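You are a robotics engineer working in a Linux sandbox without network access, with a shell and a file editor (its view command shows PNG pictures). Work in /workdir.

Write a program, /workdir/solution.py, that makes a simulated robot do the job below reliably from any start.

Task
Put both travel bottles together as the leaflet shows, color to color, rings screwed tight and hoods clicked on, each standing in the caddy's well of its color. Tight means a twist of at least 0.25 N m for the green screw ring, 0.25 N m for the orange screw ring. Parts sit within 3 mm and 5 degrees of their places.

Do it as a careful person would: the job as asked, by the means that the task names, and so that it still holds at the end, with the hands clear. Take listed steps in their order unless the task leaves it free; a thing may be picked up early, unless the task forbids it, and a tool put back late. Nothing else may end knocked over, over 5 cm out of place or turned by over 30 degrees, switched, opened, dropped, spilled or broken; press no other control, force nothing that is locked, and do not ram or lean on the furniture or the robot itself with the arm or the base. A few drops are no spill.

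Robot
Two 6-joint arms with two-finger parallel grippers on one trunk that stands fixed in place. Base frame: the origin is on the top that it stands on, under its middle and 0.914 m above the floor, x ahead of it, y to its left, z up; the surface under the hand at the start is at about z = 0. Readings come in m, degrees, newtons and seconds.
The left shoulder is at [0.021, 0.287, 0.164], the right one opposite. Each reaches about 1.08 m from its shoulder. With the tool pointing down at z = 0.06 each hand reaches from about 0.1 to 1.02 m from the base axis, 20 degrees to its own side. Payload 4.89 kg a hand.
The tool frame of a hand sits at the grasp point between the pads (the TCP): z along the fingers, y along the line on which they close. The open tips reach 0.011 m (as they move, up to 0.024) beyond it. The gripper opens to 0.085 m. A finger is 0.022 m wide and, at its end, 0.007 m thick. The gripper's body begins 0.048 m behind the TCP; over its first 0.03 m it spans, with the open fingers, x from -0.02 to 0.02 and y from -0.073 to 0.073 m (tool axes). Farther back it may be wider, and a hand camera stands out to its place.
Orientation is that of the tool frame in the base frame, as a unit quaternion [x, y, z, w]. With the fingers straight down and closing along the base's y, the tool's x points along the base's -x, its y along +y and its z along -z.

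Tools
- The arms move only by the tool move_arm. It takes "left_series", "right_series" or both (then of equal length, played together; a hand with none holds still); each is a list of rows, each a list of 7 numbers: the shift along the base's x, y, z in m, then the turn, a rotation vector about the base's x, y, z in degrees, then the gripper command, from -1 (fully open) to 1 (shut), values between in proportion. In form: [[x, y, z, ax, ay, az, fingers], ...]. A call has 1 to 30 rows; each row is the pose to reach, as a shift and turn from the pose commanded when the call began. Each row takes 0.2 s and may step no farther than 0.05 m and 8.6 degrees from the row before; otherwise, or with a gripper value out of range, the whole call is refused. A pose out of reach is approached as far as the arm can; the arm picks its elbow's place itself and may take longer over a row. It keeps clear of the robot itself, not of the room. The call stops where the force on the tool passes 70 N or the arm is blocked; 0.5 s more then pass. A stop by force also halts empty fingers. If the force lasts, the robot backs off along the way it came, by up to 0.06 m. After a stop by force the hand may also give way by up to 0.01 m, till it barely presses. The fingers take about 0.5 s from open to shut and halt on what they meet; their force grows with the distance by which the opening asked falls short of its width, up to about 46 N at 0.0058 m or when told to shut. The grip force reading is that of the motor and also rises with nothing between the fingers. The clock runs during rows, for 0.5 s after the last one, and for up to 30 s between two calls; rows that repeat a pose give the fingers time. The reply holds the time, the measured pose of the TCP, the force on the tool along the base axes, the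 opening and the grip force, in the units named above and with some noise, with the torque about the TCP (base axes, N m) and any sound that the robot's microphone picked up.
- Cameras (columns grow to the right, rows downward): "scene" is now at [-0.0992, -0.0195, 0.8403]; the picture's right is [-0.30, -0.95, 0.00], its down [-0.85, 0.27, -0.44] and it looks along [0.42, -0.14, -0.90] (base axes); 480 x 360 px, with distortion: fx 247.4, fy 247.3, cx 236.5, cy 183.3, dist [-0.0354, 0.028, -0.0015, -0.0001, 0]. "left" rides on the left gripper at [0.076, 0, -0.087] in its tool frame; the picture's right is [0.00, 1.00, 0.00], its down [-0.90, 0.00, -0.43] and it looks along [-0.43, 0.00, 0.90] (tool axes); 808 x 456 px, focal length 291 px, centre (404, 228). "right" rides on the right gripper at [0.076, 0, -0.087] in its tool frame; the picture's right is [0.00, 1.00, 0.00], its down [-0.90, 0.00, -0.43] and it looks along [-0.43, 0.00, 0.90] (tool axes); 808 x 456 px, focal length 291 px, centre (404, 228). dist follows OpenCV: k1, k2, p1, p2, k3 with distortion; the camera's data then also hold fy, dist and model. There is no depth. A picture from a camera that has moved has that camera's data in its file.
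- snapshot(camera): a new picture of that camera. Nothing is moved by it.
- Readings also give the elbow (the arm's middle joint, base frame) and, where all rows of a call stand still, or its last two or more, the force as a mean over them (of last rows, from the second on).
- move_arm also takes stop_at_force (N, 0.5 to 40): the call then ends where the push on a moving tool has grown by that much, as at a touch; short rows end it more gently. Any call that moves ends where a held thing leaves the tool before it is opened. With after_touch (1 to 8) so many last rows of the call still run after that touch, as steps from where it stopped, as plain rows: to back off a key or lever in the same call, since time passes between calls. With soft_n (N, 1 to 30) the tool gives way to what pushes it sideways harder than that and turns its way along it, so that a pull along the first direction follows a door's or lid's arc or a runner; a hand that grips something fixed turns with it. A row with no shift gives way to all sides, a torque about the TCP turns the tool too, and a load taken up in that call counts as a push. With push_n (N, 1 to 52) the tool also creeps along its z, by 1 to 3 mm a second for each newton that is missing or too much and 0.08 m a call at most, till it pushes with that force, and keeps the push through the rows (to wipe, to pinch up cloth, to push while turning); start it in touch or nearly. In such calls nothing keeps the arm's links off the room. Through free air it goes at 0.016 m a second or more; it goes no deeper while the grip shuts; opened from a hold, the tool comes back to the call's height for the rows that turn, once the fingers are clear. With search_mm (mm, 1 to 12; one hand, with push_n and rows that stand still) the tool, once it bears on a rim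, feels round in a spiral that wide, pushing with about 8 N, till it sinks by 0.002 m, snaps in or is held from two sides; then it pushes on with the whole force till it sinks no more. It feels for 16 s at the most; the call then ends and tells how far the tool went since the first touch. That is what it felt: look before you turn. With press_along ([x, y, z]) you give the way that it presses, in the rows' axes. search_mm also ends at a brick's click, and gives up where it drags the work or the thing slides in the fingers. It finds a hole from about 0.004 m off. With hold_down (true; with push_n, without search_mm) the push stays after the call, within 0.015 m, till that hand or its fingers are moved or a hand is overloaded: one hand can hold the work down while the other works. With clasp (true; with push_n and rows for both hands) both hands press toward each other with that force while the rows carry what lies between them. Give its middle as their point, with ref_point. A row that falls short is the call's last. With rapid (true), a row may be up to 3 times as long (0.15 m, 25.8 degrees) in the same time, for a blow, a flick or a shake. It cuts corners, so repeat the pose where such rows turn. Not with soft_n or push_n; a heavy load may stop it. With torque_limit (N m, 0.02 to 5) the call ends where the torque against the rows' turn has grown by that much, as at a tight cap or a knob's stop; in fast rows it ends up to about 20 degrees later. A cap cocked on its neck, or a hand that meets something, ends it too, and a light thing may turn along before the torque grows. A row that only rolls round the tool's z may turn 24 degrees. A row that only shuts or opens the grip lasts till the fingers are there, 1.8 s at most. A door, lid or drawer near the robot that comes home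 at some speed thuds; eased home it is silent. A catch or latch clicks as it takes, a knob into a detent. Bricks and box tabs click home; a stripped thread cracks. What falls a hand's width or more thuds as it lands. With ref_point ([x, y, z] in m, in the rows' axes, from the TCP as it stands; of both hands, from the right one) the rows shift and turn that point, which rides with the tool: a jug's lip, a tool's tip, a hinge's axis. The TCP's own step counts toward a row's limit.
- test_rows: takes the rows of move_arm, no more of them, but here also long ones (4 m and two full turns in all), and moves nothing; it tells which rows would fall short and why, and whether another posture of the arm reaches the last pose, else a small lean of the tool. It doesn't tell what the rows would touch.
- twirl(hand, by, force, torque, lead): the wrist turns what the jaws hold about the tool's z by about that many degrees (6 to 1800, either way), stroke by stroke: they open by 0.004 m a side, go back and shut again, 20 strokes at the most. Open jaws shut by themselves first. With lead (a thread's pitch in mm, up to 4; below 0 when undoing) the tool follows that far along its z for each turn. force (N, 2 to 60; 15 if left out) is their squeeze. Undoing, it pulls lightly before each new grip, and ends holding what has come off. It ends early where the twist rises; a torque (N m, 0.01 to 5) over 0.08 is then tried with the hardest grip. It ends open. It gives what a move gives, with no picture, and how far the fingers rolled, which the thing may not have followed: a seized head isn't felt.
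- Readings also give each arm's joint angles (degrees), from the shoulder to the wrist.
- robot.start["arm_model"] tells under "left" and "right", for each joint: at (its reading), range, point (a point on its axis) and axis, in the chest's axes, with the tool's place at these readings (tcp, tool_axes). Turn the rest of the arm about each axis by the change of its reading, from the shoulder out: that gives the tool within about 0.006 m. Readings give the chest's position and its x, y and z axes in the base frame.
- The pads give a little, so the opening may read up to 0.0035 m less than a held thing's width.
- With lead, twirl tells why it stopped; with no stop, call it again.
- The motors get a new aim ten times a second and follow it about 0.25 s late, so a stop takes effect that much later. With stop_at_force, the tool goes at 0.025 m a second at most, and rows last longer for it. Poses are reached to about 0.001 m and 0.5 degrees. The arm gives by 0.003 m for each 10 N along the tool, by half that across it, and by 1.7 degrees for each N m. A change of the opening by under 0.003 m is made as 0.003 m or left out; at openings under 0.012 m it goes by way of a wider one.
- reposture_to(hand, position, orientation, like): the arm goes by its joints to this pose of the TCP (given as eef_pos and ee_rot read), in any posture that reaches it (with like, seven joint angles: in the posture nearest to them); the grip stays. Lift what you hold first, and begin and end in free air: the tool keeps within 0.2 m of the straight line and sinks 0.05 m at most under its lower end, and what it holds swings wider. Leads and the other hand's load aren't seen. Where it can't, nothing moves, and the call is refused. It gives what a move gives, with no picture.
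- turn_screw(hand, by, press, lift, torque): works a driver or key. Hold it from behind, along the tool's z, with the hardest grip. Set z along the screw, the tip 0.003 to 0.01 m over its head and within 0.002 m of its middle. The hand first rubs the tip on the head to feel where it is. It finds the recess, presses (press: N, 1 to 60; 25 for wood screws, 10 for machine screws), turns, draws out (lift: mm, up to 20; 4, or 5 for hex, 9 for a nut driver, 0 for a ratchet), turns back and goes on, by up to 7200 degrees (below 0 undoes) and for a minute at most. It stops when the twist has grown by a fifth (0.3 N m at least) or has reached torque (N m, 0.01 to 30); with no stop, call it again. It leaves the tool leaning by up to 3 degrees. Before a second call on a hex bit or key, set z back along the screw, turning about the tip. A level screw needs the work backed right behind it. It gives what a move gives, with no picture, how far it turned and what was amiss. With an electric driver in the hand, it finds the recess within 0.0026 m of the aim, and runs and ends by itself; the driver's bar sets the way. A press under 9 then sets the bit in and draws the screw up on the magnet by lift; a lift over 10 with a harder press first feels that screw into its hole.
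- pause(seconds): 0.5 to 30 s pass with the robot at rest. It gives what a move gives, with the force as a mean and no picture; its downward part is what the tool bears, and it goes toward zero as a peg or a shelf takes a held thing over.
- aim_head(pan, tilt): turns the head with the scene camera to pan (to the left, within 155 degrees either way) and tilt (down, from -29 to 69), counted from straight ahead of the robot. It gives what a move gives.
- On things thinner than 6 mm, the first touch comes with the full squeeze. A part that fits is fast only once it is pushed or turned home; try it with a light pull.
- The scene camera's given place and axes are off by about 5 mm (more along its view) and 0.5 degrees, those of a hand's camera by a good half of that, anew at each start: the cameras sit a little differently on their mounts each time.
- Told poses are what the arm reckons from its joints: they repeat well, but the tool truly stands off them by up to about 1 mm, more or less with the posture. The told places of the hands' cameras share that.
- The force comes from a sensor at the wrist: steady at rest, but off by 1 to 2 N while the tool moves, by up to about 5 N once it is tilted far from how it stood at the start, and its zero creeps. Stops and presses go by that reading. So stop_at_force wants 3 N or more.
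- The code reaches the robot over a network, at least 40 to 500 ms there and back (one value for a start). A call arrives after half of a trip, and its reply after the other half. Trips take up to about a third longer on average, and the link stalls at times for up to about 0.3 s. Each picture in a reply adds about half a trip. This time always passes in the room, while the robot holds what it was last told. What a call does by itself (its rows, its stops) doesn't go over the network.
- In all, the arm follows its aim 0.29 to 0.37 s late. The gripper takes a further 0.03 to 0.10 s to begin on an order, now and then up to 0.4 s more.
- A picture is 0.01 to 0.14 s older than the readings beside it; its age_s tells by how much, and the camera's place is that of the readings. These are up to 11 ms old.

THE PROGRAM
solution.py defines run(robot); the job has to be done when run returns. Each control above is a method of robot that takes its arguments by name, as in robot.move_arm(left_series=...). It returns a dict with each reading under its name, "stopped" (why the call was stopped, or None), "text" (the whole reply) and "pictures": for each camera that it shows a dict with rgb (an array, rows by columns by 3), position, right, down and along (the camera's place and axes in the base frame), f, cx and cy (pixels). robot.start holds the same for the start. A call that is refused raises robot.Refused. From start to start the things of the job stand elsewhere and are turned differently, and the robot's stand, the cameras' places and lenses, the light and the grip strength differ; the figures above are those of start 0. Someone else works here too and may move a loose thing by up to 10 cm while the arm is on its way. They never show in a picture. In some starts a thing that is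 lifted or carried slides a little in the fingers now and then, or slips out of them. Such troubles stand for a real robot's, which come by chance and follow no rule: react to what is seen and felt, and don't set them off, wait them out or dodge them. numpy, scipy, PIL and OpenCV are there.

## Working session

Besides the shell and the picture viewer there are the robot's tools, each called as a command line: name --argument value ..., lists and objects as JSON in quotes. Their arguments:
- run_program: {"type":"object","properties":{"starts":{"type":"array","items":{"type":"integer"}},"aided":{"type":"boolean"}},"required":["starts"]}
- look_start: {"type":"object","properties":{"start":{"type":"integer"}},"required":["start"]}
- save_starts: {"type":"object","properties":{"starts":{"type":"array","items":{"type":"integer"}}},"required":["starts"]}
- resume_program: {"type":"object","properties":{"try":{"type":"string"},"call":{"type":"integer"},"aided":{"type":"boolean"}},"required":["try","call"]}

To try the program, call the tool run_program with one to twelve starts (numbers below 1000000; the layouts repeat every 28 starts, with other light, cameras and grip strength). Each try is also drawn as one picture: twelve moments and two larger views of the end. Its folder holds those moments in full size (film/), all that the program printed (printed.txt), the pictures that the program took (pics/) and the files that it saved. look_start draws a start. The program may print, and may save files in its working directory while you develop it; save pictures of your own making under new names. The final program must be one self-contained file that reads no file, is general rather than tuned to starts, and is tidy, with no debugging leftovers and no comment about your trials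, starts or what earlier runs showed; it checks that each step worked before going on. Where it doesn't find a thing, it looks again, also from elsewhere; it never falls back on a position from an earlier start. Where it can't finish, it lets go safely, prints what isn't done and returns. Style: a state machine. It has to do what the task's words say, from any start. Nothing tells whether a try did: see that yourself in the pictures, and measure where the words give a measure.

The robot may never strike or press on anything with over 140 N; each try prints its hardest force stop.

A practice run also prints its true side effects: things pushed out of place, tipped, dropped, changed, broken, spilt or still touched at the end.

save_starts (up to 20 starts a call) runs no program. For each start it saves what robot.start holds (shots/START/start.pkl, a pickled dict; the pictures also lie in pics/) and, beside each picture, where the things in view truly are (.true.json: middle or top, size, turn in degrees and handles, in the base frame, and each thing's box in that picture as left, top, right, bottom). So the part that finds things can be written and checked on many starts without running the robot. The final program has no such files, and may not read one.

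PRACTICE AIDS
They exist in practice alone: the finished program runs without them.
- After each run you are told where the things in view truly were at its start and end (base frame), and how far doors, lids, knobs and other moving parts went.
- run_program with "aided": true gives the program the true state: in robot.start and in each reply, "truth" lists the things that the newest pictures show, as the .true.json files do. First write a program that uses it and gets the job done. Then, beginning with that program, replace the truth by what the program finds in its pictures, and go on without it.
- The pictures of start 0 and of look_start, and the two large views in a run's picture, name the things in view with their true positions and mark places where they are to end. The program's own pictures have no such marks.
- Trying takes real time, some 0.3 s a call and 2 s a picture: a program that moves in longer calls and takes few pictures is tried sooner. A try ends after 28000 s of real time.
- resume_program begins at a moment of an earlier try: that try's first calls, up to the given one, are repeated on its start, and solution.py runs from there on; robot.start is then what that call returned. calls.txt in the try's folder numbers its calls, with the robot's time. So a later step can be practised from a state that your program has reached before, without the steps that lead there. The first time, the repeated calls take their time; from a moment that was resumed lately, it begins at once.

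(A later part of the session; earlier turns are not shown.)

View /workdir/tmp/m.png

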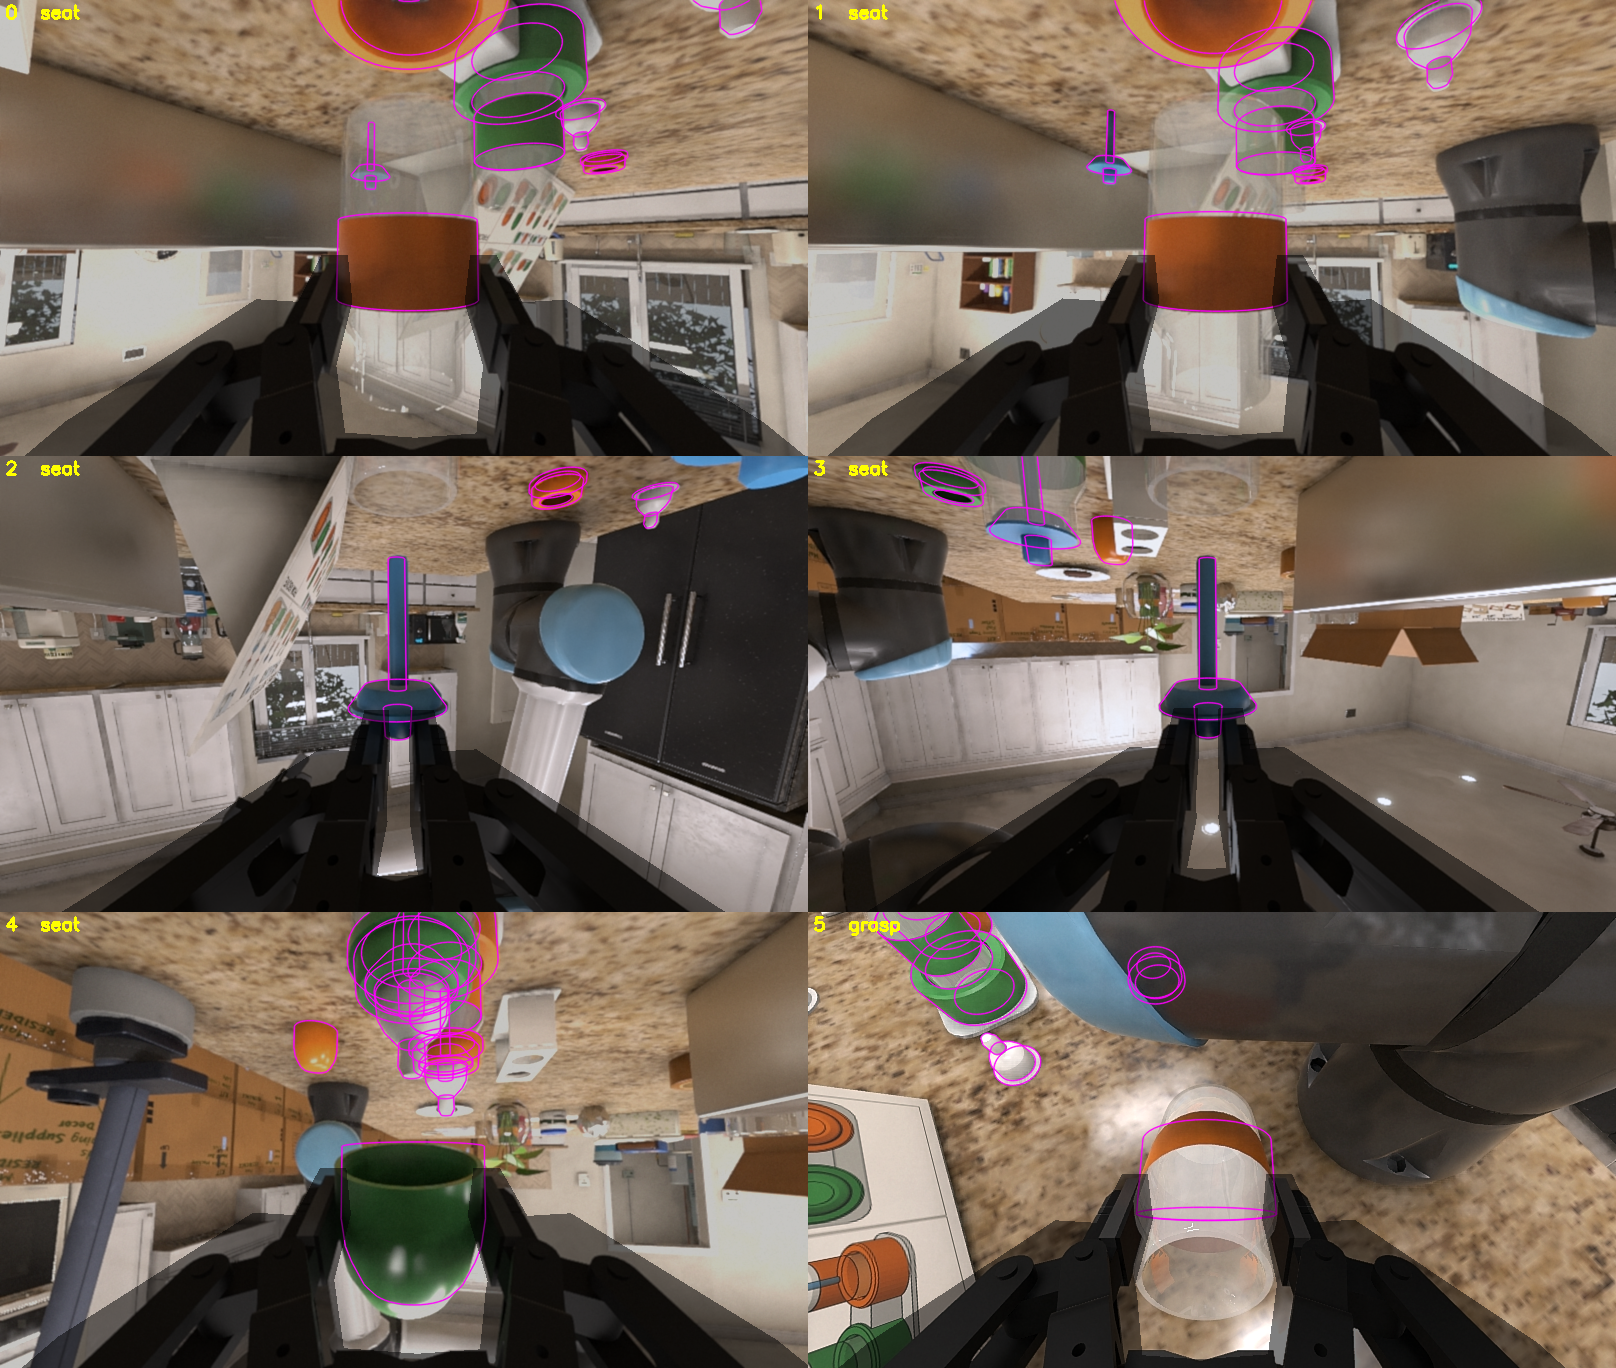

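```bash
cd /workdir && wc -l dev/src/*.py && cat dev/src/00_head.py dev/src/10_arm.py dev/src/15_parts.py
```

```text
   80 dev/src/00_head.py
  240 dev/src/10_arm.py
   83 dev/src/15_parts.py
  111 dev/src/20_picture.py
  127 dev/src/25_map.py
  258 dev/src/30_find.py
   66 dev/src/32_carve.py
  165 dev/src/35_scene.py
  133 dev/src/40_plan.py
  194 dev/src/45_grasp.py
  428 dev/src/50_job.py
 1885 total
"""Assembles two travel bottles in their caddy: bottles, vents, teats, screw rings, hoods.

The hand cameras survey the counter, calibrate themselves on its texture and map what
stands on it. A state machine then takes each part through look, grasp, carry, seat and
check, and goes back to an earlier state whenever a check fails.
"""
import itertools
import re
from collections import Counter
from contextlib import suppress
from dataclasses import dataclass, field

import cv2
import numpy as np
from scipy import ndimage
from scipy.optimize import least_squares
from scipy.spatial.transform import Rotation

UP = np.array([0.0, 0.0, 1.0])
HANDS = ("left", "right")
OTHER = {"left": "right", "right": "left"}


class Trouble(Exception):
    """A step did not go as planned."""


# ---------------------------------------------------------------- poses (4 x 4 matrices)

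def unit(v):
    return v / np.maximum(np.linalg.norm(v, axis=-1, keepdims=True), 1e-12)


def make_pose(position=(0, 0, 0), turn=(0, 0, 0)):
    pose = np.eye(4)
    pose[:3, :3] = Rotation.from_rotvec(turn).as_matrix()
    pose[:3, 3] = position
    return pose


def shifted(pose, shift):
    pose = pose.copy()
    pose[..., :3, 3] += shift
    return pose


def transform(pose, points):
    return points @ pose[:3, :3].T + pose[:3, 3]


def spun(degrees):
    return make_pose(turn=np.radians(degrees) * UP)


def tool_pose(position, yaw, lean=0.0):
    """Fingers down, leaning toward the heading `yaw`; the camera is on the other side."""
    return shifted(spun(yaw) @ make_pose(turn=(0, np.radians(180 - lean), 0)), position)


def between(a, b, step=0.005):
    """Poses along the straight way from a to b."""
    shift = b[:3, 3] - a[:3, 3]
    turn = Rotation.from_matrix(b[:3, :3] @ a[:3, :3].T).as_rotvec()
    count = int(max(np.linalg.norm(shift) / step, np.linalg.norm(turn) / 0.03)) + 2
    shares = np.linspace(0, 1, count)[:, None]
    poses = shifted(np.tile(a, (count, 1, 1)), shares * shift)
    poses[:, :3, :3] = Rotation.from_rotvec(shares * turn).as_matrix() @ a[:3, :3]
    return poses


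def degrees_between(a, b):
    return np.degrees(np.arccos(np.clip(a @ b, -1, 1)))


CELL = 0.006
GRID_ORIGIN = np.array([-0.15, -0.84, 0.0])
GRID_SIZE = (176, 281, 56)
CEILING = 0.28


# ---------------------------------------------------------------- the robot's shape

MIRROR = {"right": np.array([1.0, 1.0, 1.0]), "left": np.array([1.0, -1.0, 1.0])}
SHOULDER = np.array([0.06, -0.42, 0.164])
UPPER_ARM, FOREARM, SIDE_STEP, WRIST, TOOL = 0.425, 0.392, 0.134, 0.1, 0.242
JOINT_MIN = np.array([-165.0, -90, 12, -60, 14, -171])
JOINT_MAX = np.array([165.0, 105, 161, 268, 166, 171])
OPEN = 0.085
CAMERA_MOUNT = make_pose((0.076, 0, -0.087), (0, -0.443, 0)) @ spun(90)


def finger_reach(opening):
    """How far the finger tips stand beyond the TCP."""
    return 0.023 - 0.012 * (opening / OPEN) ** 3


def arm_frames(hand, joints):
    """Joint centres and axes, and the tool's pose, for rows of six joint angles."""
    q = np.radians(np.atleast_2d(joints)).T[..., None]
    out = np.cos(q[0]) * [1, 0, 0] + np.sin(q[0]) * [0, 1, 0]
    side = np.cross(UP, out)
    bend, pitch = q[1] + q[2], q[1] + q[2] - q[3]
    elbow = SHOULDER + UPPER_ARM * (np.sin(q[1]) * out + np.cos(q[1]) * UP)
    wrist = elbow + FOREARM * (np.sin(bend) * out + np.cos(bend) * UP)
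    ahead = np.cos(pitch) * out - np.sin(pitch) * UP
    z = np.cos(q[4]) * side - np.sin(q[4]) * (np.cos(pitch) * UP + np.sin(pitch) * out)
    x = -np.cos(q[5]) * ahead - np.sin(q[5]) * np.cross(z, ahead)
    tcp = wrist + SIDE_STEP * side + WRIST * ahead + TOOL * z
    elbow, wrist, side, ahead, x, z, tcp = (
        v * MIRROR[hand] for v in (elbow, wrist, side, ahead, x, z, tcp))
    tool = np.tile(np.eye(4), (len(tcp), 1, 1))
    tool[:, :3] = np.stack([x, np.cross(z, x), z, tcp], axis=2)
    return elbow, wrist, side, ahead, tool


def forward(hand, joints):
    return arm_frames(hand, joints)[-1]


def inverse(hand, poses):
    """Elbow-up joint angles for tool poses; rows of NaN where they are out of reach."""
    poses = np.reshape(poses, (-1, 4, 4))
    x, z, tcp = (poses[:, :3, k] * MIRROR[hand] for k in (0, 2, 3))
    centre = tcp - TOOL * z - SHOULDER
    with np.errstate(invalid="ignore", divide="ignore"):
        pan = (np.arctan2(centre[:, 1], centre[:, 0])
               - np.arcsin(SIDE_STEP / np.hypot(centre[:, 0], centre[:, 1])))
        out = np.stack([np.cos(pan), np.sin(pan), 0 * pan], axis=1)
        swing = np.arccos(np.sum(z * np.cross(UP, out), axis=1))
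        pitch = np.arctan2(-np.sum(z * out, axis=1), -z[:, 2])
        ahead = np.cos(pitch)[:, None] * out - np.sin(pitch)[:, None] * UP
        wrist = centre - WRIST * ahead
        far, high = np.sum(wrist * out, axis=1), wrist[:, 2]
        bend = np.arccos((far ** 2 + high ** 2 - UPPER_ARM ** 2 - FOREARM ** 2)
                         / (2 * UPPER_ARM * FOREARM))
    lift = np.arctan2(far, high) - np.arctan2(FOREARM * np.sin(bend),
                                              UPPER_ARM + FOREARM * np.cos(bend))
    roll = np.arctan2(-np.sum(x * np.cross(z, ahead), axis=1), -np.sum(x * ahead, axis=1))
    joints = np.degrees(np.stack([pan, lift, bend, lift + bend - pitch, swing, roll], axis=1))
    middle = (JOINT_MIN + JOINT_MAX) / 2
    joints = (joints - middle + 180) % 360 - 180 + middle
    joints[~np.all((joints > JOINT_MIN) & (joints < JOINT_MAX), axis=1)] = np.nan
    return joints


def hand_balls(opening):
    """Balls (x, y, z, radius) in the tool frame that fill the gripper and its camera."""
    pad, tip = opening / 2, finger_reach(opening)
    finger = [(x, pad + 0.004, tip - back, 0.005) for x in (-0.006, 0.006)
              for back in (0.005, 0.014, 0.023)]
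    finger += [(0, pad + 0.005, tip - 0.036, 0.011), (0, pad + 0.015, tip - 0.052, 0.013),
               (0, 0.7 * pad + 0.028, -0.056, 0.016), (0, 0.35 * pad + 0.044, -0.08, 0.016)]
    balls = [(x, sign * y, z, r) for sign in (1, -1) for x, y, z, r in finger]
    balls += [(0, 0, -0.095, 0.038), (0, 0, -0.13, 0.04), (0, 0, -0.162, 0.04),
              (0.05, 0, -0.105, 0.02), (0.08, 0, -0.1, 0.023)]
    return np.array(balls)


# Links from the foot to the flange: radius and number of balls.
LINKS = {"foot": (0.062, 4), "shoulder": (0.06, 5), "upper": (0.05, 10), "elbow": (0.055, 3),
         "fore": (0.039, 11), "wrist1": (0.04, 4), "wrist2": (0.04, 4), "wrist3": (0.04, 3)}
BALL_LINK = np.array([name for name, (_, count) in LINKS.items() for _ in range(count)]
                     + ["hand"] * len(hand_balls(OPEN)))


def arm_balls(hand, joints, opening):
    """Centres (postures x balls x 3) and radii of the balls that fill an arm."""
    elbow, wrist, side, ahead, tool = arm_frames(hand, joints)
    shoulder = SHOULDER * MIRROR[hand] + 0 * side
    cross, z = wrist + SIDE_STEP * side, tool[:, :3, 2]
    flange = cross + WRIST * ahead
    ends = [(shoulder - 0.15 * UP, shoulder + 0.02 * UP),
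            (shoulder + 0.038 * side, shoulder + 0.158 * side),
            (shoulder + 0.138 * side, elbow + 0.138 * side),
            (elbow + 0.027 * side, elbow + 0.147 * side),
            (elbow + 0.007 * side, wrist + 0.007 * side),
            (wrist - 0.013 * side, wrist + 0.127 * side),
            (cross - 0.01 * ahead, cross + 0.11 * ahead),
            (flange - 0.02 * z, flange + 0.06 * z)]
    gripper = hand_balls(opening)
    centres = [np.linspace(a, b, count, axis=1) for (a, b), (_, count) in zip(ends, LINKS.values())]
    centres.append(carried(tool, gripper[:, :3]))
    radii = [radius for radius, count in LINKS.values() for _ in range(count)]
    return np.concatenate(centres, axis=1), np.concatenate([radii, gripper[:, 3]])


def carried(poses, points):
    """Points of the tool frame in the base frame, for each of the tool's poses."""
    return points @ poses[:, :3, :3].transpose(0, 2, 1) + poses[:, None, :3, 3]


def ball_gaps(centres, radii, others, other_radii):
    """For each ball, the gap to the nearest of the others."""
    squares = ((centres ** 2).sum(-1)[..., None] + (others ** 2).sum(-1)[..., None, :]
               - 2 * centres @ np.swapaxes(others, -1, -2))
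    return (np.sqrt(np.maximum(squares, 0)) - other_radii).min(-1) - radii


# The trunk between the arms: its foot, the plate on that, the mast and the head.
TRUNK = np.concatenate([np.linspace(a, b, count) for a, b, count in (
    ((0, 0, 0, 0.05), (0, 0, 0.05, 0.05), 4),
    ((-0.09, 0, 0.095, 0.03), (0.062, 0, 0.095, 0.03), 8),
    ((-0.01, 0, 0.1, 0.028), (-0.155, 0, 0.68, 0.028), 24),
    ((-0.155, 0, 0.72, 0.05), (-0.13, 0, 0.86, 0.08), 3))])


def links(*names):
    return np.isin(BALL_LINK, names)


# The distances that the arms keep from the robot itself.
TRUNK_MARGIN = np.where(links("elbow"), 0.022, 0.015)
OTHER_ARM_MARGIN = np.where(links("foot", "shoulder"), 0.036, 0.06)
OWN_ARM_MARGINS = ((links("hand"), links("foot", "shoulder", "upper", "fore"), 0.033),
                   (links("wrist1", "wrist2", "wrist3"), links("foot", "shoulder", "upper"), 0.04))


def robot_gap(hand, joints, other_arm):
    """Room to spare between an arm and the rest of the robot, for each posture."""
    centres, radii = arm_balls(hand, joints, OPEN)
    gaps = np.minimum(ball_gaps(centres, radii, TRUNK[:, :3], TRUNK[:, 3]) - TRUNK_MARGIN,
                      ball_gaps(centres, radii, other_arm[:, :3], other_arm[:, 3] + OTHER_ARM_MARGIN))
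    own = [ball_gaps(centres[:, a], radii[a], centres[:, b], radii[b]) - margin for a, b, margin in OWN_ARM_MARGINS]
    return np.hstack([gaps[:, ~links("foot")], *own]).min(1)


def standing_arm(hand, joints):
    """The balls (x, y, z, radius) of an arm in one posture."""
    centres, radii = arm_balls(hand, joints, OPEN)
    return np.column_stack([centres[0], radii])


# ---------------------------------------------------------------- moving

class Body:
    """The robot's controls in terms of poses, with its latest readings."""

    def __init__(self, robot):
        self.robot = robot
        self.reading = robot.start
        self.aim = {hand: self.pose(hand) for hand in HANDS}
        self.asked = {hand: OPEN for hand in HANDS}
        self.clicks = 0

    def pose(self, hand):
        turn = Rotation.from_quat(self.reading[hand + "_ee_rot"]).as_rotvec()
        return make_pose(self.reading[hand + "_eef_pos"], turn)

    def joints(self, hand):
        return np.delete(self.reading[hand + "_joint angles"], 2).astype(float)

    def width(self, hand):
        return self.reading[hand + "_grip_width"]

    def gripping(self, hand):
        return self.reading[hand + "_gripper_force"] > 0.8

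    def force(self, hand):
        return np.array(self.reading[hand + "_ft_force"])

    def balls(self, hand):
        return standing_arm(hand, self.joints(hand))

    def snapshot(self, hand):
        return self.robot.snapshot(camera=hand)["pictures"][hand]

    def send(self, hand, rows, **options):
        """Plays rows of shift and turn; tells whether they ran to their end."""
        fingers = float(np.clip(1 - 2 * self.asked[hand] / OPEN, -1, 1))
        series = [[*map(float, row), fingers] for row in rows]
        try:
            self.reading = self.robot.move_arm(**{hand + "_series": series}, **options)
        except self.robot.Refused as refusal:
            raise Trouble(f"the {hand} arm refused a move: {refusal}") from refusal
        self.clicks += bool(re.search(r"heard.*(snap|click)", self.reading["text"]))
        aim = shifted(self.aim[hand], rows[-1][:3])
        aim[:3, :3] = Rotation.from_rotvec(rows[-1][3:], degrees=True).as_matrix() @ aim[:3, :3]
        now = self.pose(hand)
        error = now[:3, 3] - aim[:3, 3]
        twist = Rotation.from_matrix(now[:3, :3] @ aim[:3, :3].T).magnitude()
        if "out of reach" in self.reading["text"]:
            self.aim[hand] = now
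            raise Trouble(f"the {hand} arm fell short of a pose")
        arrived = not self.reading["stopped"]
        if arrived and np.linalg.norm(error) < 0.0025 and twist < 0.02:
            self.aim[hand] = shifted(aim, 0.25 * error)
        else:
            self.aim[hand] = now
        return arrived

    def follow(self, hand, poses, step=0.045, **options):
        """Leads the tool through closely spaced poses; tells whether it came to their end."""
        poses = np.concatenate([self.aim[hand][None], poses])
        while len(poses) > 1:
            start = self.aim[hand]
            turns = Rotation.from_matrix(poses[:, :3, :3] @ start[:3, :3].T).as_rotvec(degrees=True)
            rows = np.hstack([poses[:, :3, 3] - start[:3, 3], turns])
            steps = np.diff(rows[1:], axis=0, prepend=np.zeros((1, 6)))
            effort = np.maximum(np.linalg.norm(steps[:, :3], axis=1) / step,
                                np.linalg.norm(steps[:, 3:], axis=1) / 8.0).cumsum()
            fits = (effort < 29) & (np.linalg.norm(turns[1:], axis=1) < 165)
            end = len(fits) if fits.all() else int(np.argmin(fits))
            marks = np.linspace(0, effort[end - 1], int(effort[end - 1]) + 2)[1:]
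            way = np.vstack([np.zeros(6), rows[1:end + 1]])
            series = np.stack([np.interp(marks, [0, *effort[:end]], column) for column in way.T], axis=1)
            if not self.send(hand, series, **options):
                return False
            poses = poses[end:]
        return True

    def slide(self, hand, goal, **options):
        """Moves the tool straight to a pose."""
        return self.follow(hand, between(self.aim[hand], goal)[1:], **options)

    def grip(self, hand, opening):
        self.asked[hand] = opening
        self.send(hand, np.zeros((2, 6)))
        return self.width(hand)


# ---------------------------------------------------------------- the parts

@dataclass(eq=False)
class Shape:
    """A solid of revolution. Profiles list (radius, height) in mm from its foot up."""
    name: str
    pieces: list            # profiles of the convex pieces that show the part's colour
    bore: list = None       # the two ends of the passage through it
    radius: float = 0.0
    height: float = 0.0
    seat: float = 0.0       # height of its foot over the counter once it is put in its place
    rests: tuple = (0,)     # tilts of the axis at which it can lie on the counter
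    balls: list = None      # radius and height of balls that fill it
    glass: "Shape" = None   # the transparent body under the colour

    @property
    def body(self):
        return (self.glass or self).pieces


WELL = Shape("well", [[(40, 4.5), (41, 36)]], bore=[(28.5, 6), (28.8, 36)], radius=0.045, height=0.038)
GLASS = Shape("glass", [[(27.5, 0), (27.5, 79), (20.5, 90)], [(20.5, 90), (20.5, 105)]], height=0.105)
BOTTLE = Shape("bottle", [[(27.5, 41.7), (27.5, 71.7)]], radius=0.0275, height=0.105, seat=0.006,
               rests=(0, 90), balls=[(32, 17), (30, 50), (30, 83)], glass=GLASS)
VENT = Shape("vent", [[(3.2, 0.5), (3.7, 52)], [(13.8, 50), (20.5, 59), (20.5, 59.7)], [(6, 60), (5.4, 72.3)]],
             radius=0.0205, height=0.073, seat=0.053, rests=(0, 79, 143),
             balls=[(7, 5), (7, 18), (7, 32), (21, 60)])
TEAT = Shape("teat", [[(20.5, 1.2), (20.5, 2.2)], [(16.5, 2.5), (15.2, 14), (12.6, 19), (6.3, 26)],
                      [(5.7, 26), (6, 35.7), (3.9, 40)]],
             radius=0.0205, height=0.040, seat=0.113, rests=(0, 113), balls=[(21, 6), (12, 28)])
RING = Shape("ring", [[(28.2, 0), (28.2, 5.6)], [(25.5, 5), (24.4, 19)]], bore=[(22.2, 0.7), (16.1, 19)],
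             radius=0.0285, height=0.019, seat=0.104, rests=(0, 104, 180), balls=[(30, 9)])
HOOD = Shape("hood", [[(29.2, 0), (29, 28), (27.2, 38.6), (25, 44), (20.4, 52.4), (17, 55.8)]],
             radius=0.0295, height=0.056, seat=0.104, rests=(0, 90, 180), balls=[(32, 13), (29, 30)])
LEAFLET = (BOTTLE, VENT, TEAT, RING, HOOD)
COLOURS = ("green", "orange")


def circles(profile):
    """Points round each circle of a profile, in m."""
    angles = np.linspace(0, 2 * np.pi, 48, endpoint=False)
    radius, height = np.array(profile, float).T[..., None] / 1000
    return np.stack([radius * np.cos(angles), radius * np.sin(angles), height + 0 * angles], axis=-1)


@dataclass(eq=False)
class Thing:
    shape: Shape
    colour: str
    pose: np.ndarray = None     # of its foot, with z along its axis; None until it is seen

    def __str__(self):
        return f"{self.colour} {self.shape.name}"

    @property
    def centre(self):
        return transform(self.pose, UP * self.shape.height / 2)

    @property
    def tilt(self):
        return degrees_between(self.pose[:3, 2], UP)

    def distance(self, points):
        """Distance of points from the cylinder that encloses the thing."""
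        offset = points - self.centre
        along = offset @ self.pose[:3, 2]
        across = np.sqrt(np.maximum((offset ** 2).sum(-1) - along ** 2, 0)) - self.shape.radius
        along = np.abs(along) - self.shape.height / 2
        return np.hypot(np.maximum(along, 0), np.maximum(across, 0)) + np.minimum(np.maximum(along, across), 0)


def resting(shape, place, tilt=0, heading=0):
    """The pose of a part that lies on the counter with its centre over a place."""
    pose = spun(heading) @ make_pose(turn=(0, np.radians(tilt), 0))
    lowest = transform(pose, circles(sum(shape.body, [])))[..., 2].min()
    middle = transform(pose, UP * shape.height / 2)
    return shifted(pose, [place[0] - middle[0], place[1] - middle[1], -lowest if tilt else 0])


def upright(place, height):
    return make_pose((place[0], place[1], height))
```

```bash
cd /workdir && cat dev/src/40_plan.py dev/src/45_grasp.py
```

```text
# ---------------------------------------------------------------- clear ways

ROOMY = 0.025           # the gap to obstacles that is kept wherever there is room for it
SHUNNED = 15            # degrees round a posture at which an arm came to grief
# Added to the map's distances: the lower links keep out of the mapped area by themselves,
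# and the outer ones keep further off because the map may miss thin corners.
MAP_SLACK = np.select([links("foot", "shoulder", "upper"), links("hand")], [1.0, 0.0], -0.015)


def joint_line(a, b):
    return np.linspace(a, b, int(np.abs(b - a).max() / 1.5) + 2)


def shortened(stops, link):
    """A way with its corners cut wherever there is a link."""
    points = np.vstack([joint_line(a, b)[:-1:8] for a, b in zip(stops, stops[1:])] + [stops[-1]])
    kept = [0]
    while kept[-1] < len(points) - 1:
        kept.append(next(k for k in range(len(points) - 1, kept[-1], -1)
                         if k == kept[-1] + 1 or link(points[kept[-1]], points[k])))
    return list(points[kept])


def load_balls(shape, in_hand):
    """Balls (x, y, z, radius) in the tool frame that fill a held part."""
    radii, heights = np.array(shape.balls).T / 1000
    return np.column_stack([transform(in_hand, heights[:, None] * UP), radii])


class Planner:
    """Finds clear ways for one arm while the other stands still."""

    def __init__(self, body, scene):
        self.body, self.scene = body, scene
        self.random = np.random.default_rng(0)
        self.shunned = []       # pairs of a hand and a posture

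    def allowed(self, hand, joints):
        near = [np.abs(joints - posture).max(1) < SHUNNED for side, posture in self.shunned if side == hand]
        return ~np.any(near, axis=0)

    def gaps(self, hand, joints, openings, other_arm, load=None, beside=()):
        """Per posture, the room to spare from the robot and the counter, and the gap to all else."""
        spare, gaps = [robot_gap(hand, joints, other_arm)], []
        for opening in openings:
            centres, radii = arm_balls(hand, joints, opening)
            spare.append(10 * (centres[..., 2] - radii - 0.008 * (radii > 0.006))[:, ~links("foot")].min(1))
            room = self.scene.gaps(centres, radii, MAP_SLACK, beside, links("hand"))
            gaps.append((room + (ROOMY - 0.012) * links("shoulder"))[:, ~links("foot")].min(1))
        if load is not None:
            points, own = carried(forward(hand, joints), load[:, :3]), ~links("hand", "wrist3")
            robot = np.vstack([TRUNK, other_arm])
            gaps += [self.scene.gaps(points, load[:, 3], 0.0, beside, True).min(1),
                     ball_gaps(points, load[:, 3], robot[:, :3], robot[:, 3]).min(1),
                     ball_gaps(points, load[:, 3], centres[:, own], radii[own]).min(1)]
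        return np.min(spare, axis=0), np.min(gaps, axis=0)

    def route(self, hand, start, goal, opening, other_arm, load=None):
        """The postures at the corners of a clear way from start to goal, or None."""
        ends = np.array([start, goal])
        end_spare, end_gap = self.gaps(hand, ends, [opening], other_arm, load)
        if not (end_spare[1] > -0.003 and end_gap[1] > 0):
            return None
        end_poses = forward(hand, ends)

        def clear(joints):
            spare, gap = self.gaps(hand, joints, [opening], other_arm, load)
            poses = forward(hand, joints)
            away = np.linalg.norm(poses[:, None, :3, 3] - end_poses[:, :3, 3], axis=2)
            roomy = gap >= np.minimum((end_gap + 0.25 * away).min(1), ROOMY) - 0.003
            safe = spare >= np.minimum((end_spare + 0.05 * away).min(1), 0.008) - 0.002
            level = (poses[:, 2, 3] > min(end_poses[:, 2, 3].min(), 0.16) - 0.02) & (poses[:, 2, 3] < 0.56)
            return roomy & safe & level & (self.allowed(hand, joints) | (away.min(1) < 0.05))

        def link(a, b):
            return clear(joint_line(a, b)).all()

        return self.over_the_top(hand, ends, link) or self.roundabout(ends, clear, link)

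    @staticmethod
    def over_the_top(hand, ends, link):
        """The direct way, or the lowest one that rises, crosses and comes down."""
        poses = forward(hand, ends)
        for height in (0, *np.arange(poses[:, 2, 3].min() + 0.03, 0.5, 0.04)):
            rise = np.maximum(height - poses[:, 2, 3], 0)
            raised = inverse(hand, shifted(poses, rise[:, None] * UP))
            stops = [ends[0], *raised[rise > 0], ends[1]]
            if not np.isnan(stops).any() and all(link(a, b) for a, b in zip(stops, stops[1:])):
                return stops
        return None

    def roundabout(self, ends, clear, link):
        """Grows a random tree from each end until they meet."""
        trees = [[[end]] for end in ends]
        low = np.maximum(ends.min(0) - 45, JOINT_MIN)
        high = np.minimum(ends.max(0) + 45, JOINT_MAX)
        for turn in range(500):
            target = self.random.uniform(low, high)
            tips = []
            for side in (turn % 2, 1 - turn % 2):
                branch = min(trees[side], key=lambda way: np.abs(way[-1] - target).sum())
                line = joint_line(branch[-1], target)
                free = clear(line)
                reached = len(line) if free.all() else int(np.argmin(free))
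                if reached < 4 and not free.all():
                    break
                target = line[reached - 1]
                trees[side].append(branch + [target])
                tips.append(target)
            if len(tips) == 2 and np.allclose(*tips):
                stops = trees[1][-1] + trees[0][-1][-2::-1]
                return shortened(shortened(stops, link)[::-1], link)
        return None

    def travel(self, hand, goal):
        """Takes an arm, with what it holds, to a posture; tells whether there was a way."""
        body, scene = self.body, self.scene
        if np.abs(body.joints(hand) - goal).max() < 1:
            return True
        load = load_balls(scene.held.shape, scene.in_hand) if scene.holder == hand else None
        opening = max(body.width(hand), body.asked[hand])
        stops = self.route(hand, body.joints(hand), goal, opening, body.balls(OTHER[hand]), load)
        for a, b in zip(stops or [], (stops or [])[1:]):
            try:
                if not body.follow(hand, forward(hand, joint_line(a, b))[1:], 0.045 if load is None else 0.035):
                    raise Trouble(f"the {hand} arm was stopped on its way: {body.reading['stopped']}")
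            except Trouble:
                if load is None or body.gripping(hand):
                    self.shunned.append((hand, body.joints(hand) + (b - a) * SHUNNED / np.abs(b - a).max()))
                raise
        return stops is not None


# ---------------------------------------------------------------- grasps

@dataclass(frozen=True)
class Grip:
    low: float              # how near the finger tips come to the part's lower end
    width: float            # what the opening reads on the part
    squeeze: float          # opening asked for in the grip
    wide: float             # opening on the way in
    flipped: bool = False   # for a part that lies foot up


GRIPS = {BOTTLE: Grip(0.0550, 0.0545, 0.0500, 0.080),
         VENT: Grip(0.0635, 0.0125, 0.0080, 0.036),
         TEAT: Grip(0.0055, 0.0275, 0.0270, 0.060),
         RING: Grip(0.0064, 0.0495, 0.0460, 0.078),
         HOOD: Grip(0.0080, 0.0550, 0.0520, 0.082)}
FLIPPED_GRIPS = {BOTTLE: Grip(0.040, 0.0545, 0.050, 0.080, True),
                 VENT: Grip(0.036, 0.0065, 0.002, 0.030, True),
                 RING: Grip(0.005, 0.0550, 0.051, 0.080, True),
                 HOOD: Grip(0.030, 0.0550, 0.052, 0.082, True)}
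HOVER = 0.08
PAD_HALF = 0.011
LOOSE_ON_RING = 0.066
# Between -75 and -15 degrees the camera would look straight down a part's axis.
LEANS = (-90, -75, -15, 0, 15, 30, 45, 60, 75, 90)
HEADINGS = np.array([spun(degrees) for degrees in range(0, 360, 10)])
PARK = np.array([-18.0, 10, 72, 44, 102, -14])
PARK_PANS = (-18, -50, -85, 20, 55)
FREE_SPOTS = np.mgrid[0.26:0.5:0.03, -0.39:0.4:0.03, 0.04:0.05].reshape(3, -1).T


def grasp_pose(shape, grip, lean):
    """The tool's pose in the frame of a part that it holds at a lean from the part's axis."""
    side = np.sign(lean) or 1
    pose = tool_pose((0, 0, 0), 0, lean)
    corner = transform(pose, np.array([side * PAD_HALF, 0, finger_reach(grip.width)]))
    pose = shifted(pose, np.array([-side * PAD_HALF * (1 - abs(lean) / 45), 0, grip.low]) - corner)
    return make_pose(UP * shape.height, (np.pi, 0, 0)) @ pose if grip.flipped else pose


def all_round(pose, centre):
    """A pose, turned to every heading about the upright through a point."""
    return shifted(HEADINGS @ shifted(pose, -centre), centre)


def parked(pan):
    return np.r_[pan, PARK[1:]]


@dataclass
class Dock:
    """A pose of the tool at a thing, and the straight way out of there."""
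    pose: np.ndarray
    way_out: np.ndarray
    hover: np.ndarray       # the joint angles at the end of that way
    cost: float


@dataclass
class Transfer:
    thing: Thing
    grip: Grip
    hand: str
    park: np.ndarray        # where the other arm waits
    pick: Dock
    cost: float
    tries: int              # at seating the thing, before it is set down for a new grasp


class GraspPlanner(Planner):
    """Chooses arms, grasps and headings that keep clear of everything."""

    def docks(self, hand, poses, ways_out, openings, other_arm, beside, load=None):
        """Those of the tool's poses that can be reached and left, the roomiest first."""
        ways_out = np.broadcast_to(ways_out, (len(poses), 3))
        left, least, last = np.arange(len(poses)), np.ones(len(poses)), None
        for share in (0, 0.25, 0.5, 0.75, 1):
            joints = inverse(hand, shifted(poses[left], share * ways_out[left]))
            good = np.abs(joints - (joints if last is None else last)).max(1) < 25
            left, joints = left[good], joints[good]
            if not len(left):
                return []
            spare, gap = self.gaps(hand, joints, openings, other_arm, load if share else None, beside)
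            least[left] = np.min([least[left], gap, np.where(spare > 0, spare + 0.012, 0)], axis=0)
            good = (least[left] > 0.003) & (self.allowed(hand, joints) | (share < 1))
            left, last = left[good], joints[good]
        costs = 6 * (1 - np.minimum(least[left] / ROOMY, 1)) ** 2
        docks = [Dock(poses[k], ways_out[k], hover, cost) for k, hover, cost in zip(left, last, costs)]
        return sorted(docks, key=lambda dock: dock.cost)

    def pick_docks(self, hand, thing, grip, grasp, other_arm):
        poses = thing.pose @ HEADINGS @ grasp
        poses = poses[(np.abs(poses[:, 2, 1]) < max(0.1, 1.2 - thing.tilt / 40)) & (poses[:, 2, 2] < 0)]
        stack = self.scene.under(thing)
        room = (grip.wide, grip.width), other_arm, [thing, *stack]
        docks = self.docks(hand, poses, HOVER * UP, *room)
        if not stack:
            load = load_balls(thing.shape, np.linalg.inv(grasp)) - [0, 0, 0, 0.012]
            docks += self.docks(hand, poses, -HOVER * poses[:, :3, 2], *room, load)
        return docks

    def put_docks(self, hand, thing, grip, in_hand, target, other_arm, stack):
        poses = target @ HEADINGS @ np.linalg.inv(in_hand)
        poses = all_round(poses[poses[:, 2, 2].argmin()], transform(target, UP * thing.shape.height / 2))
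        return self.docks(hand, poses, HOVER * UP, (grip.wide, grip.width), other_arm, [thing, *stack],
                          load_balls(thing.shape, in_hand))

    def waiting_arms(self, pans):
        """For each working hand, the postures in which the other arm can wait, with its balls."""
        for hand, pan in itertools.product(HANDS, pans):
            if self.gaps(OTHER[hand], parked(pan), [OPEN], standing_arm(hand, PARK))[1] > 0.015:
                yield hand, parked(pan), standing_arm(OTHER[hand], parked(pan))

    def transfers(self, thing, grip, target, stack, pans):
        """Ways of taking a thing to a target pose, on a stack or on the counter."""
        for (hand, park, other_arm), lean in itertools.product(self.waiting_arms(pans), LEANS):
            grasp = grasp_pose(thing.shape, grip, lean)
            picks = self.pick_docks(hand, thing, grip, grasp, other_arm)
            puts = picks and self.put_docks(hand, thing, grip, np.linalg.inv(grasp), target, other_arm, stack)
            for pick in picks if puts else []:
                tilt = degrees_between(-pick.pose[:3, 2], UP)
                cost = (pick.cost + min(put.cost + np.abs(put.hover - pick.hover).sum() / 400 for put in puts)
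                        + (abs(lean) / 40) ** 1.5 + (lean < 0) + (tilt / 40) ** 1.5
                        + np.abs(pick.hover - PARK).sum() / 600 + 0.5 * (park[0] != PARK[0]))
                yield Transfer(thing, grip, hand, park, pick, cost, 2 if stack else 0)

    def best_transfer(self, things, grip, target, stack=()):
        """The best way of taking one of the things to the target, or None."""
        options = []
        for pans in (PARK_PANS[:1], PARK_PANS[1:]):
            options += [option for thing in things for option in self.transfers(thing, grip, target, stack, pans)]
            if any(option.cost < 3 for option in options):
                break
        for option in sorted(options, key=lambda option: option.cost)[:8]:
            if self.route(option.hand, PARK, option.pick.hover, grip.wide, standing_arm(OTHER[option.hand], option.park)):
                return option
        return None

    def reachable(self, thing, target, stack):
        """Whether some grasp would have room at the target."""
        grip = GRIPS[thing.shape]
        return any(self.put_docks(hand, thing, grip, np.linalg.inv(grasp_pose(thing.shape, grip, lean)),
                                  target, other_arm, stack)
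                   for (hand, _, other_arm), lean in itertools.product(self.waiting_arms(PARK_PANS), LEANS))

    def free_places(self, thing):
        """Poses in which a thing can be set down with room all round, the most useful first."""
        room = self.scene.gaps(FREE_SPOTS, 0.0, beside=[thing], skip=True)
        merit = np.minimum(room, 0.15) - 0.05 * np.linalg.norm(FREE_SPOTS - thing.centre, axis=1)
        spots = []
        for spot in FREE_SPOTS[np.argsort(-merit)]:
            if len(spots) < 3 and all(np.linalg.norm(spot - other) > 0.15 for other in spots):
                spots.append(spot)
        # A vent would topple from its thin tube.
        tilts = [tilt for tilt in thing.shape.rests if tilt or thing.shape is not VENT]
        return [resting(thing.shape, spot, tilt) for tilt in tilts for spot in spots]

    def best_detour(self, thing):
        """The best way of taking a thing to where it is easier to grasp, or None."""
        for target, grips in itertools.product(self.free_places(thing), (GRIPS, FLIPPED_GRIPS)):
            if thing.shape in grips and (transfer := self.best_transfer([thing], grips[thing.shape], target)):
                return transfer
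        return None

    def best_strokes(self, ring, stack):
        """The hand, the other's park, the first dock and the sweep for the longest clockwise strokes."""
        poses = all_round(upright(ring.centre, RING.seat) @ grasp_pose(RING, GRIPS[RING], 0), ring.centre)
        options = []
        for hand, park, other_arm in self.waiting_arms(PARK_PANS):
            docks = self.docks(hand, poses, HOVER * UP, [LOOSE_ON_RING], other_arm, stack)
            docks.sort(key=lambda dock: dock.hover[5] * MIRROR[hand][1])
            for first, last in itertools.combinations(range(len(docks)), 2):
                sweep = abs(docks[last].hover[5] - docks[first].hover[5])
                if sweep < 10 * (last - first) + 5 and sweep < 176:
                    cost = (max(dock.cost for dock in docks[first:last + 1]) + 200 / sweep + 0.5 * (park[0] != PARK[0])
                            + np.abs(self.body.joints(hand) - docks[first].hover).sum() / 900)
                    options.append((cost, hand, park, docks[first], sweep))
        return self.cheapest(options, f"no hand has room to turn the {ring}")

    def best_press(self, hood, stack):
        """The hand, the other's park and the dock for pressing on a hood's top."""
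        poses = all_round(tool_pose((*hood.centre[:2], HOOD.seat + HOOD.height + finger_reach(0)), 0), hood.centre)
        options = [(dock.cost + 0.5 * (park[0] != PARK[0]) + np.abs(self.body.joints(hand) - dock.hover).sum() / 300,
                    hand, park, dock) for hand, park, other_arm in self.waiting_arms(PARK_PANS)
                   for dock in self.docks(hand, poses, 0.04 * UP, [OPEN], other_arm, stack)]
        return self.cheapest(options, f"no hand has room to press the {hood}")

    def cheapest(self, options, complaint):
        if not options:
            self.shunned.clear()
            raise Trouble(complaint)
        return min(options, key=lambda option: option[0])[1:]
```

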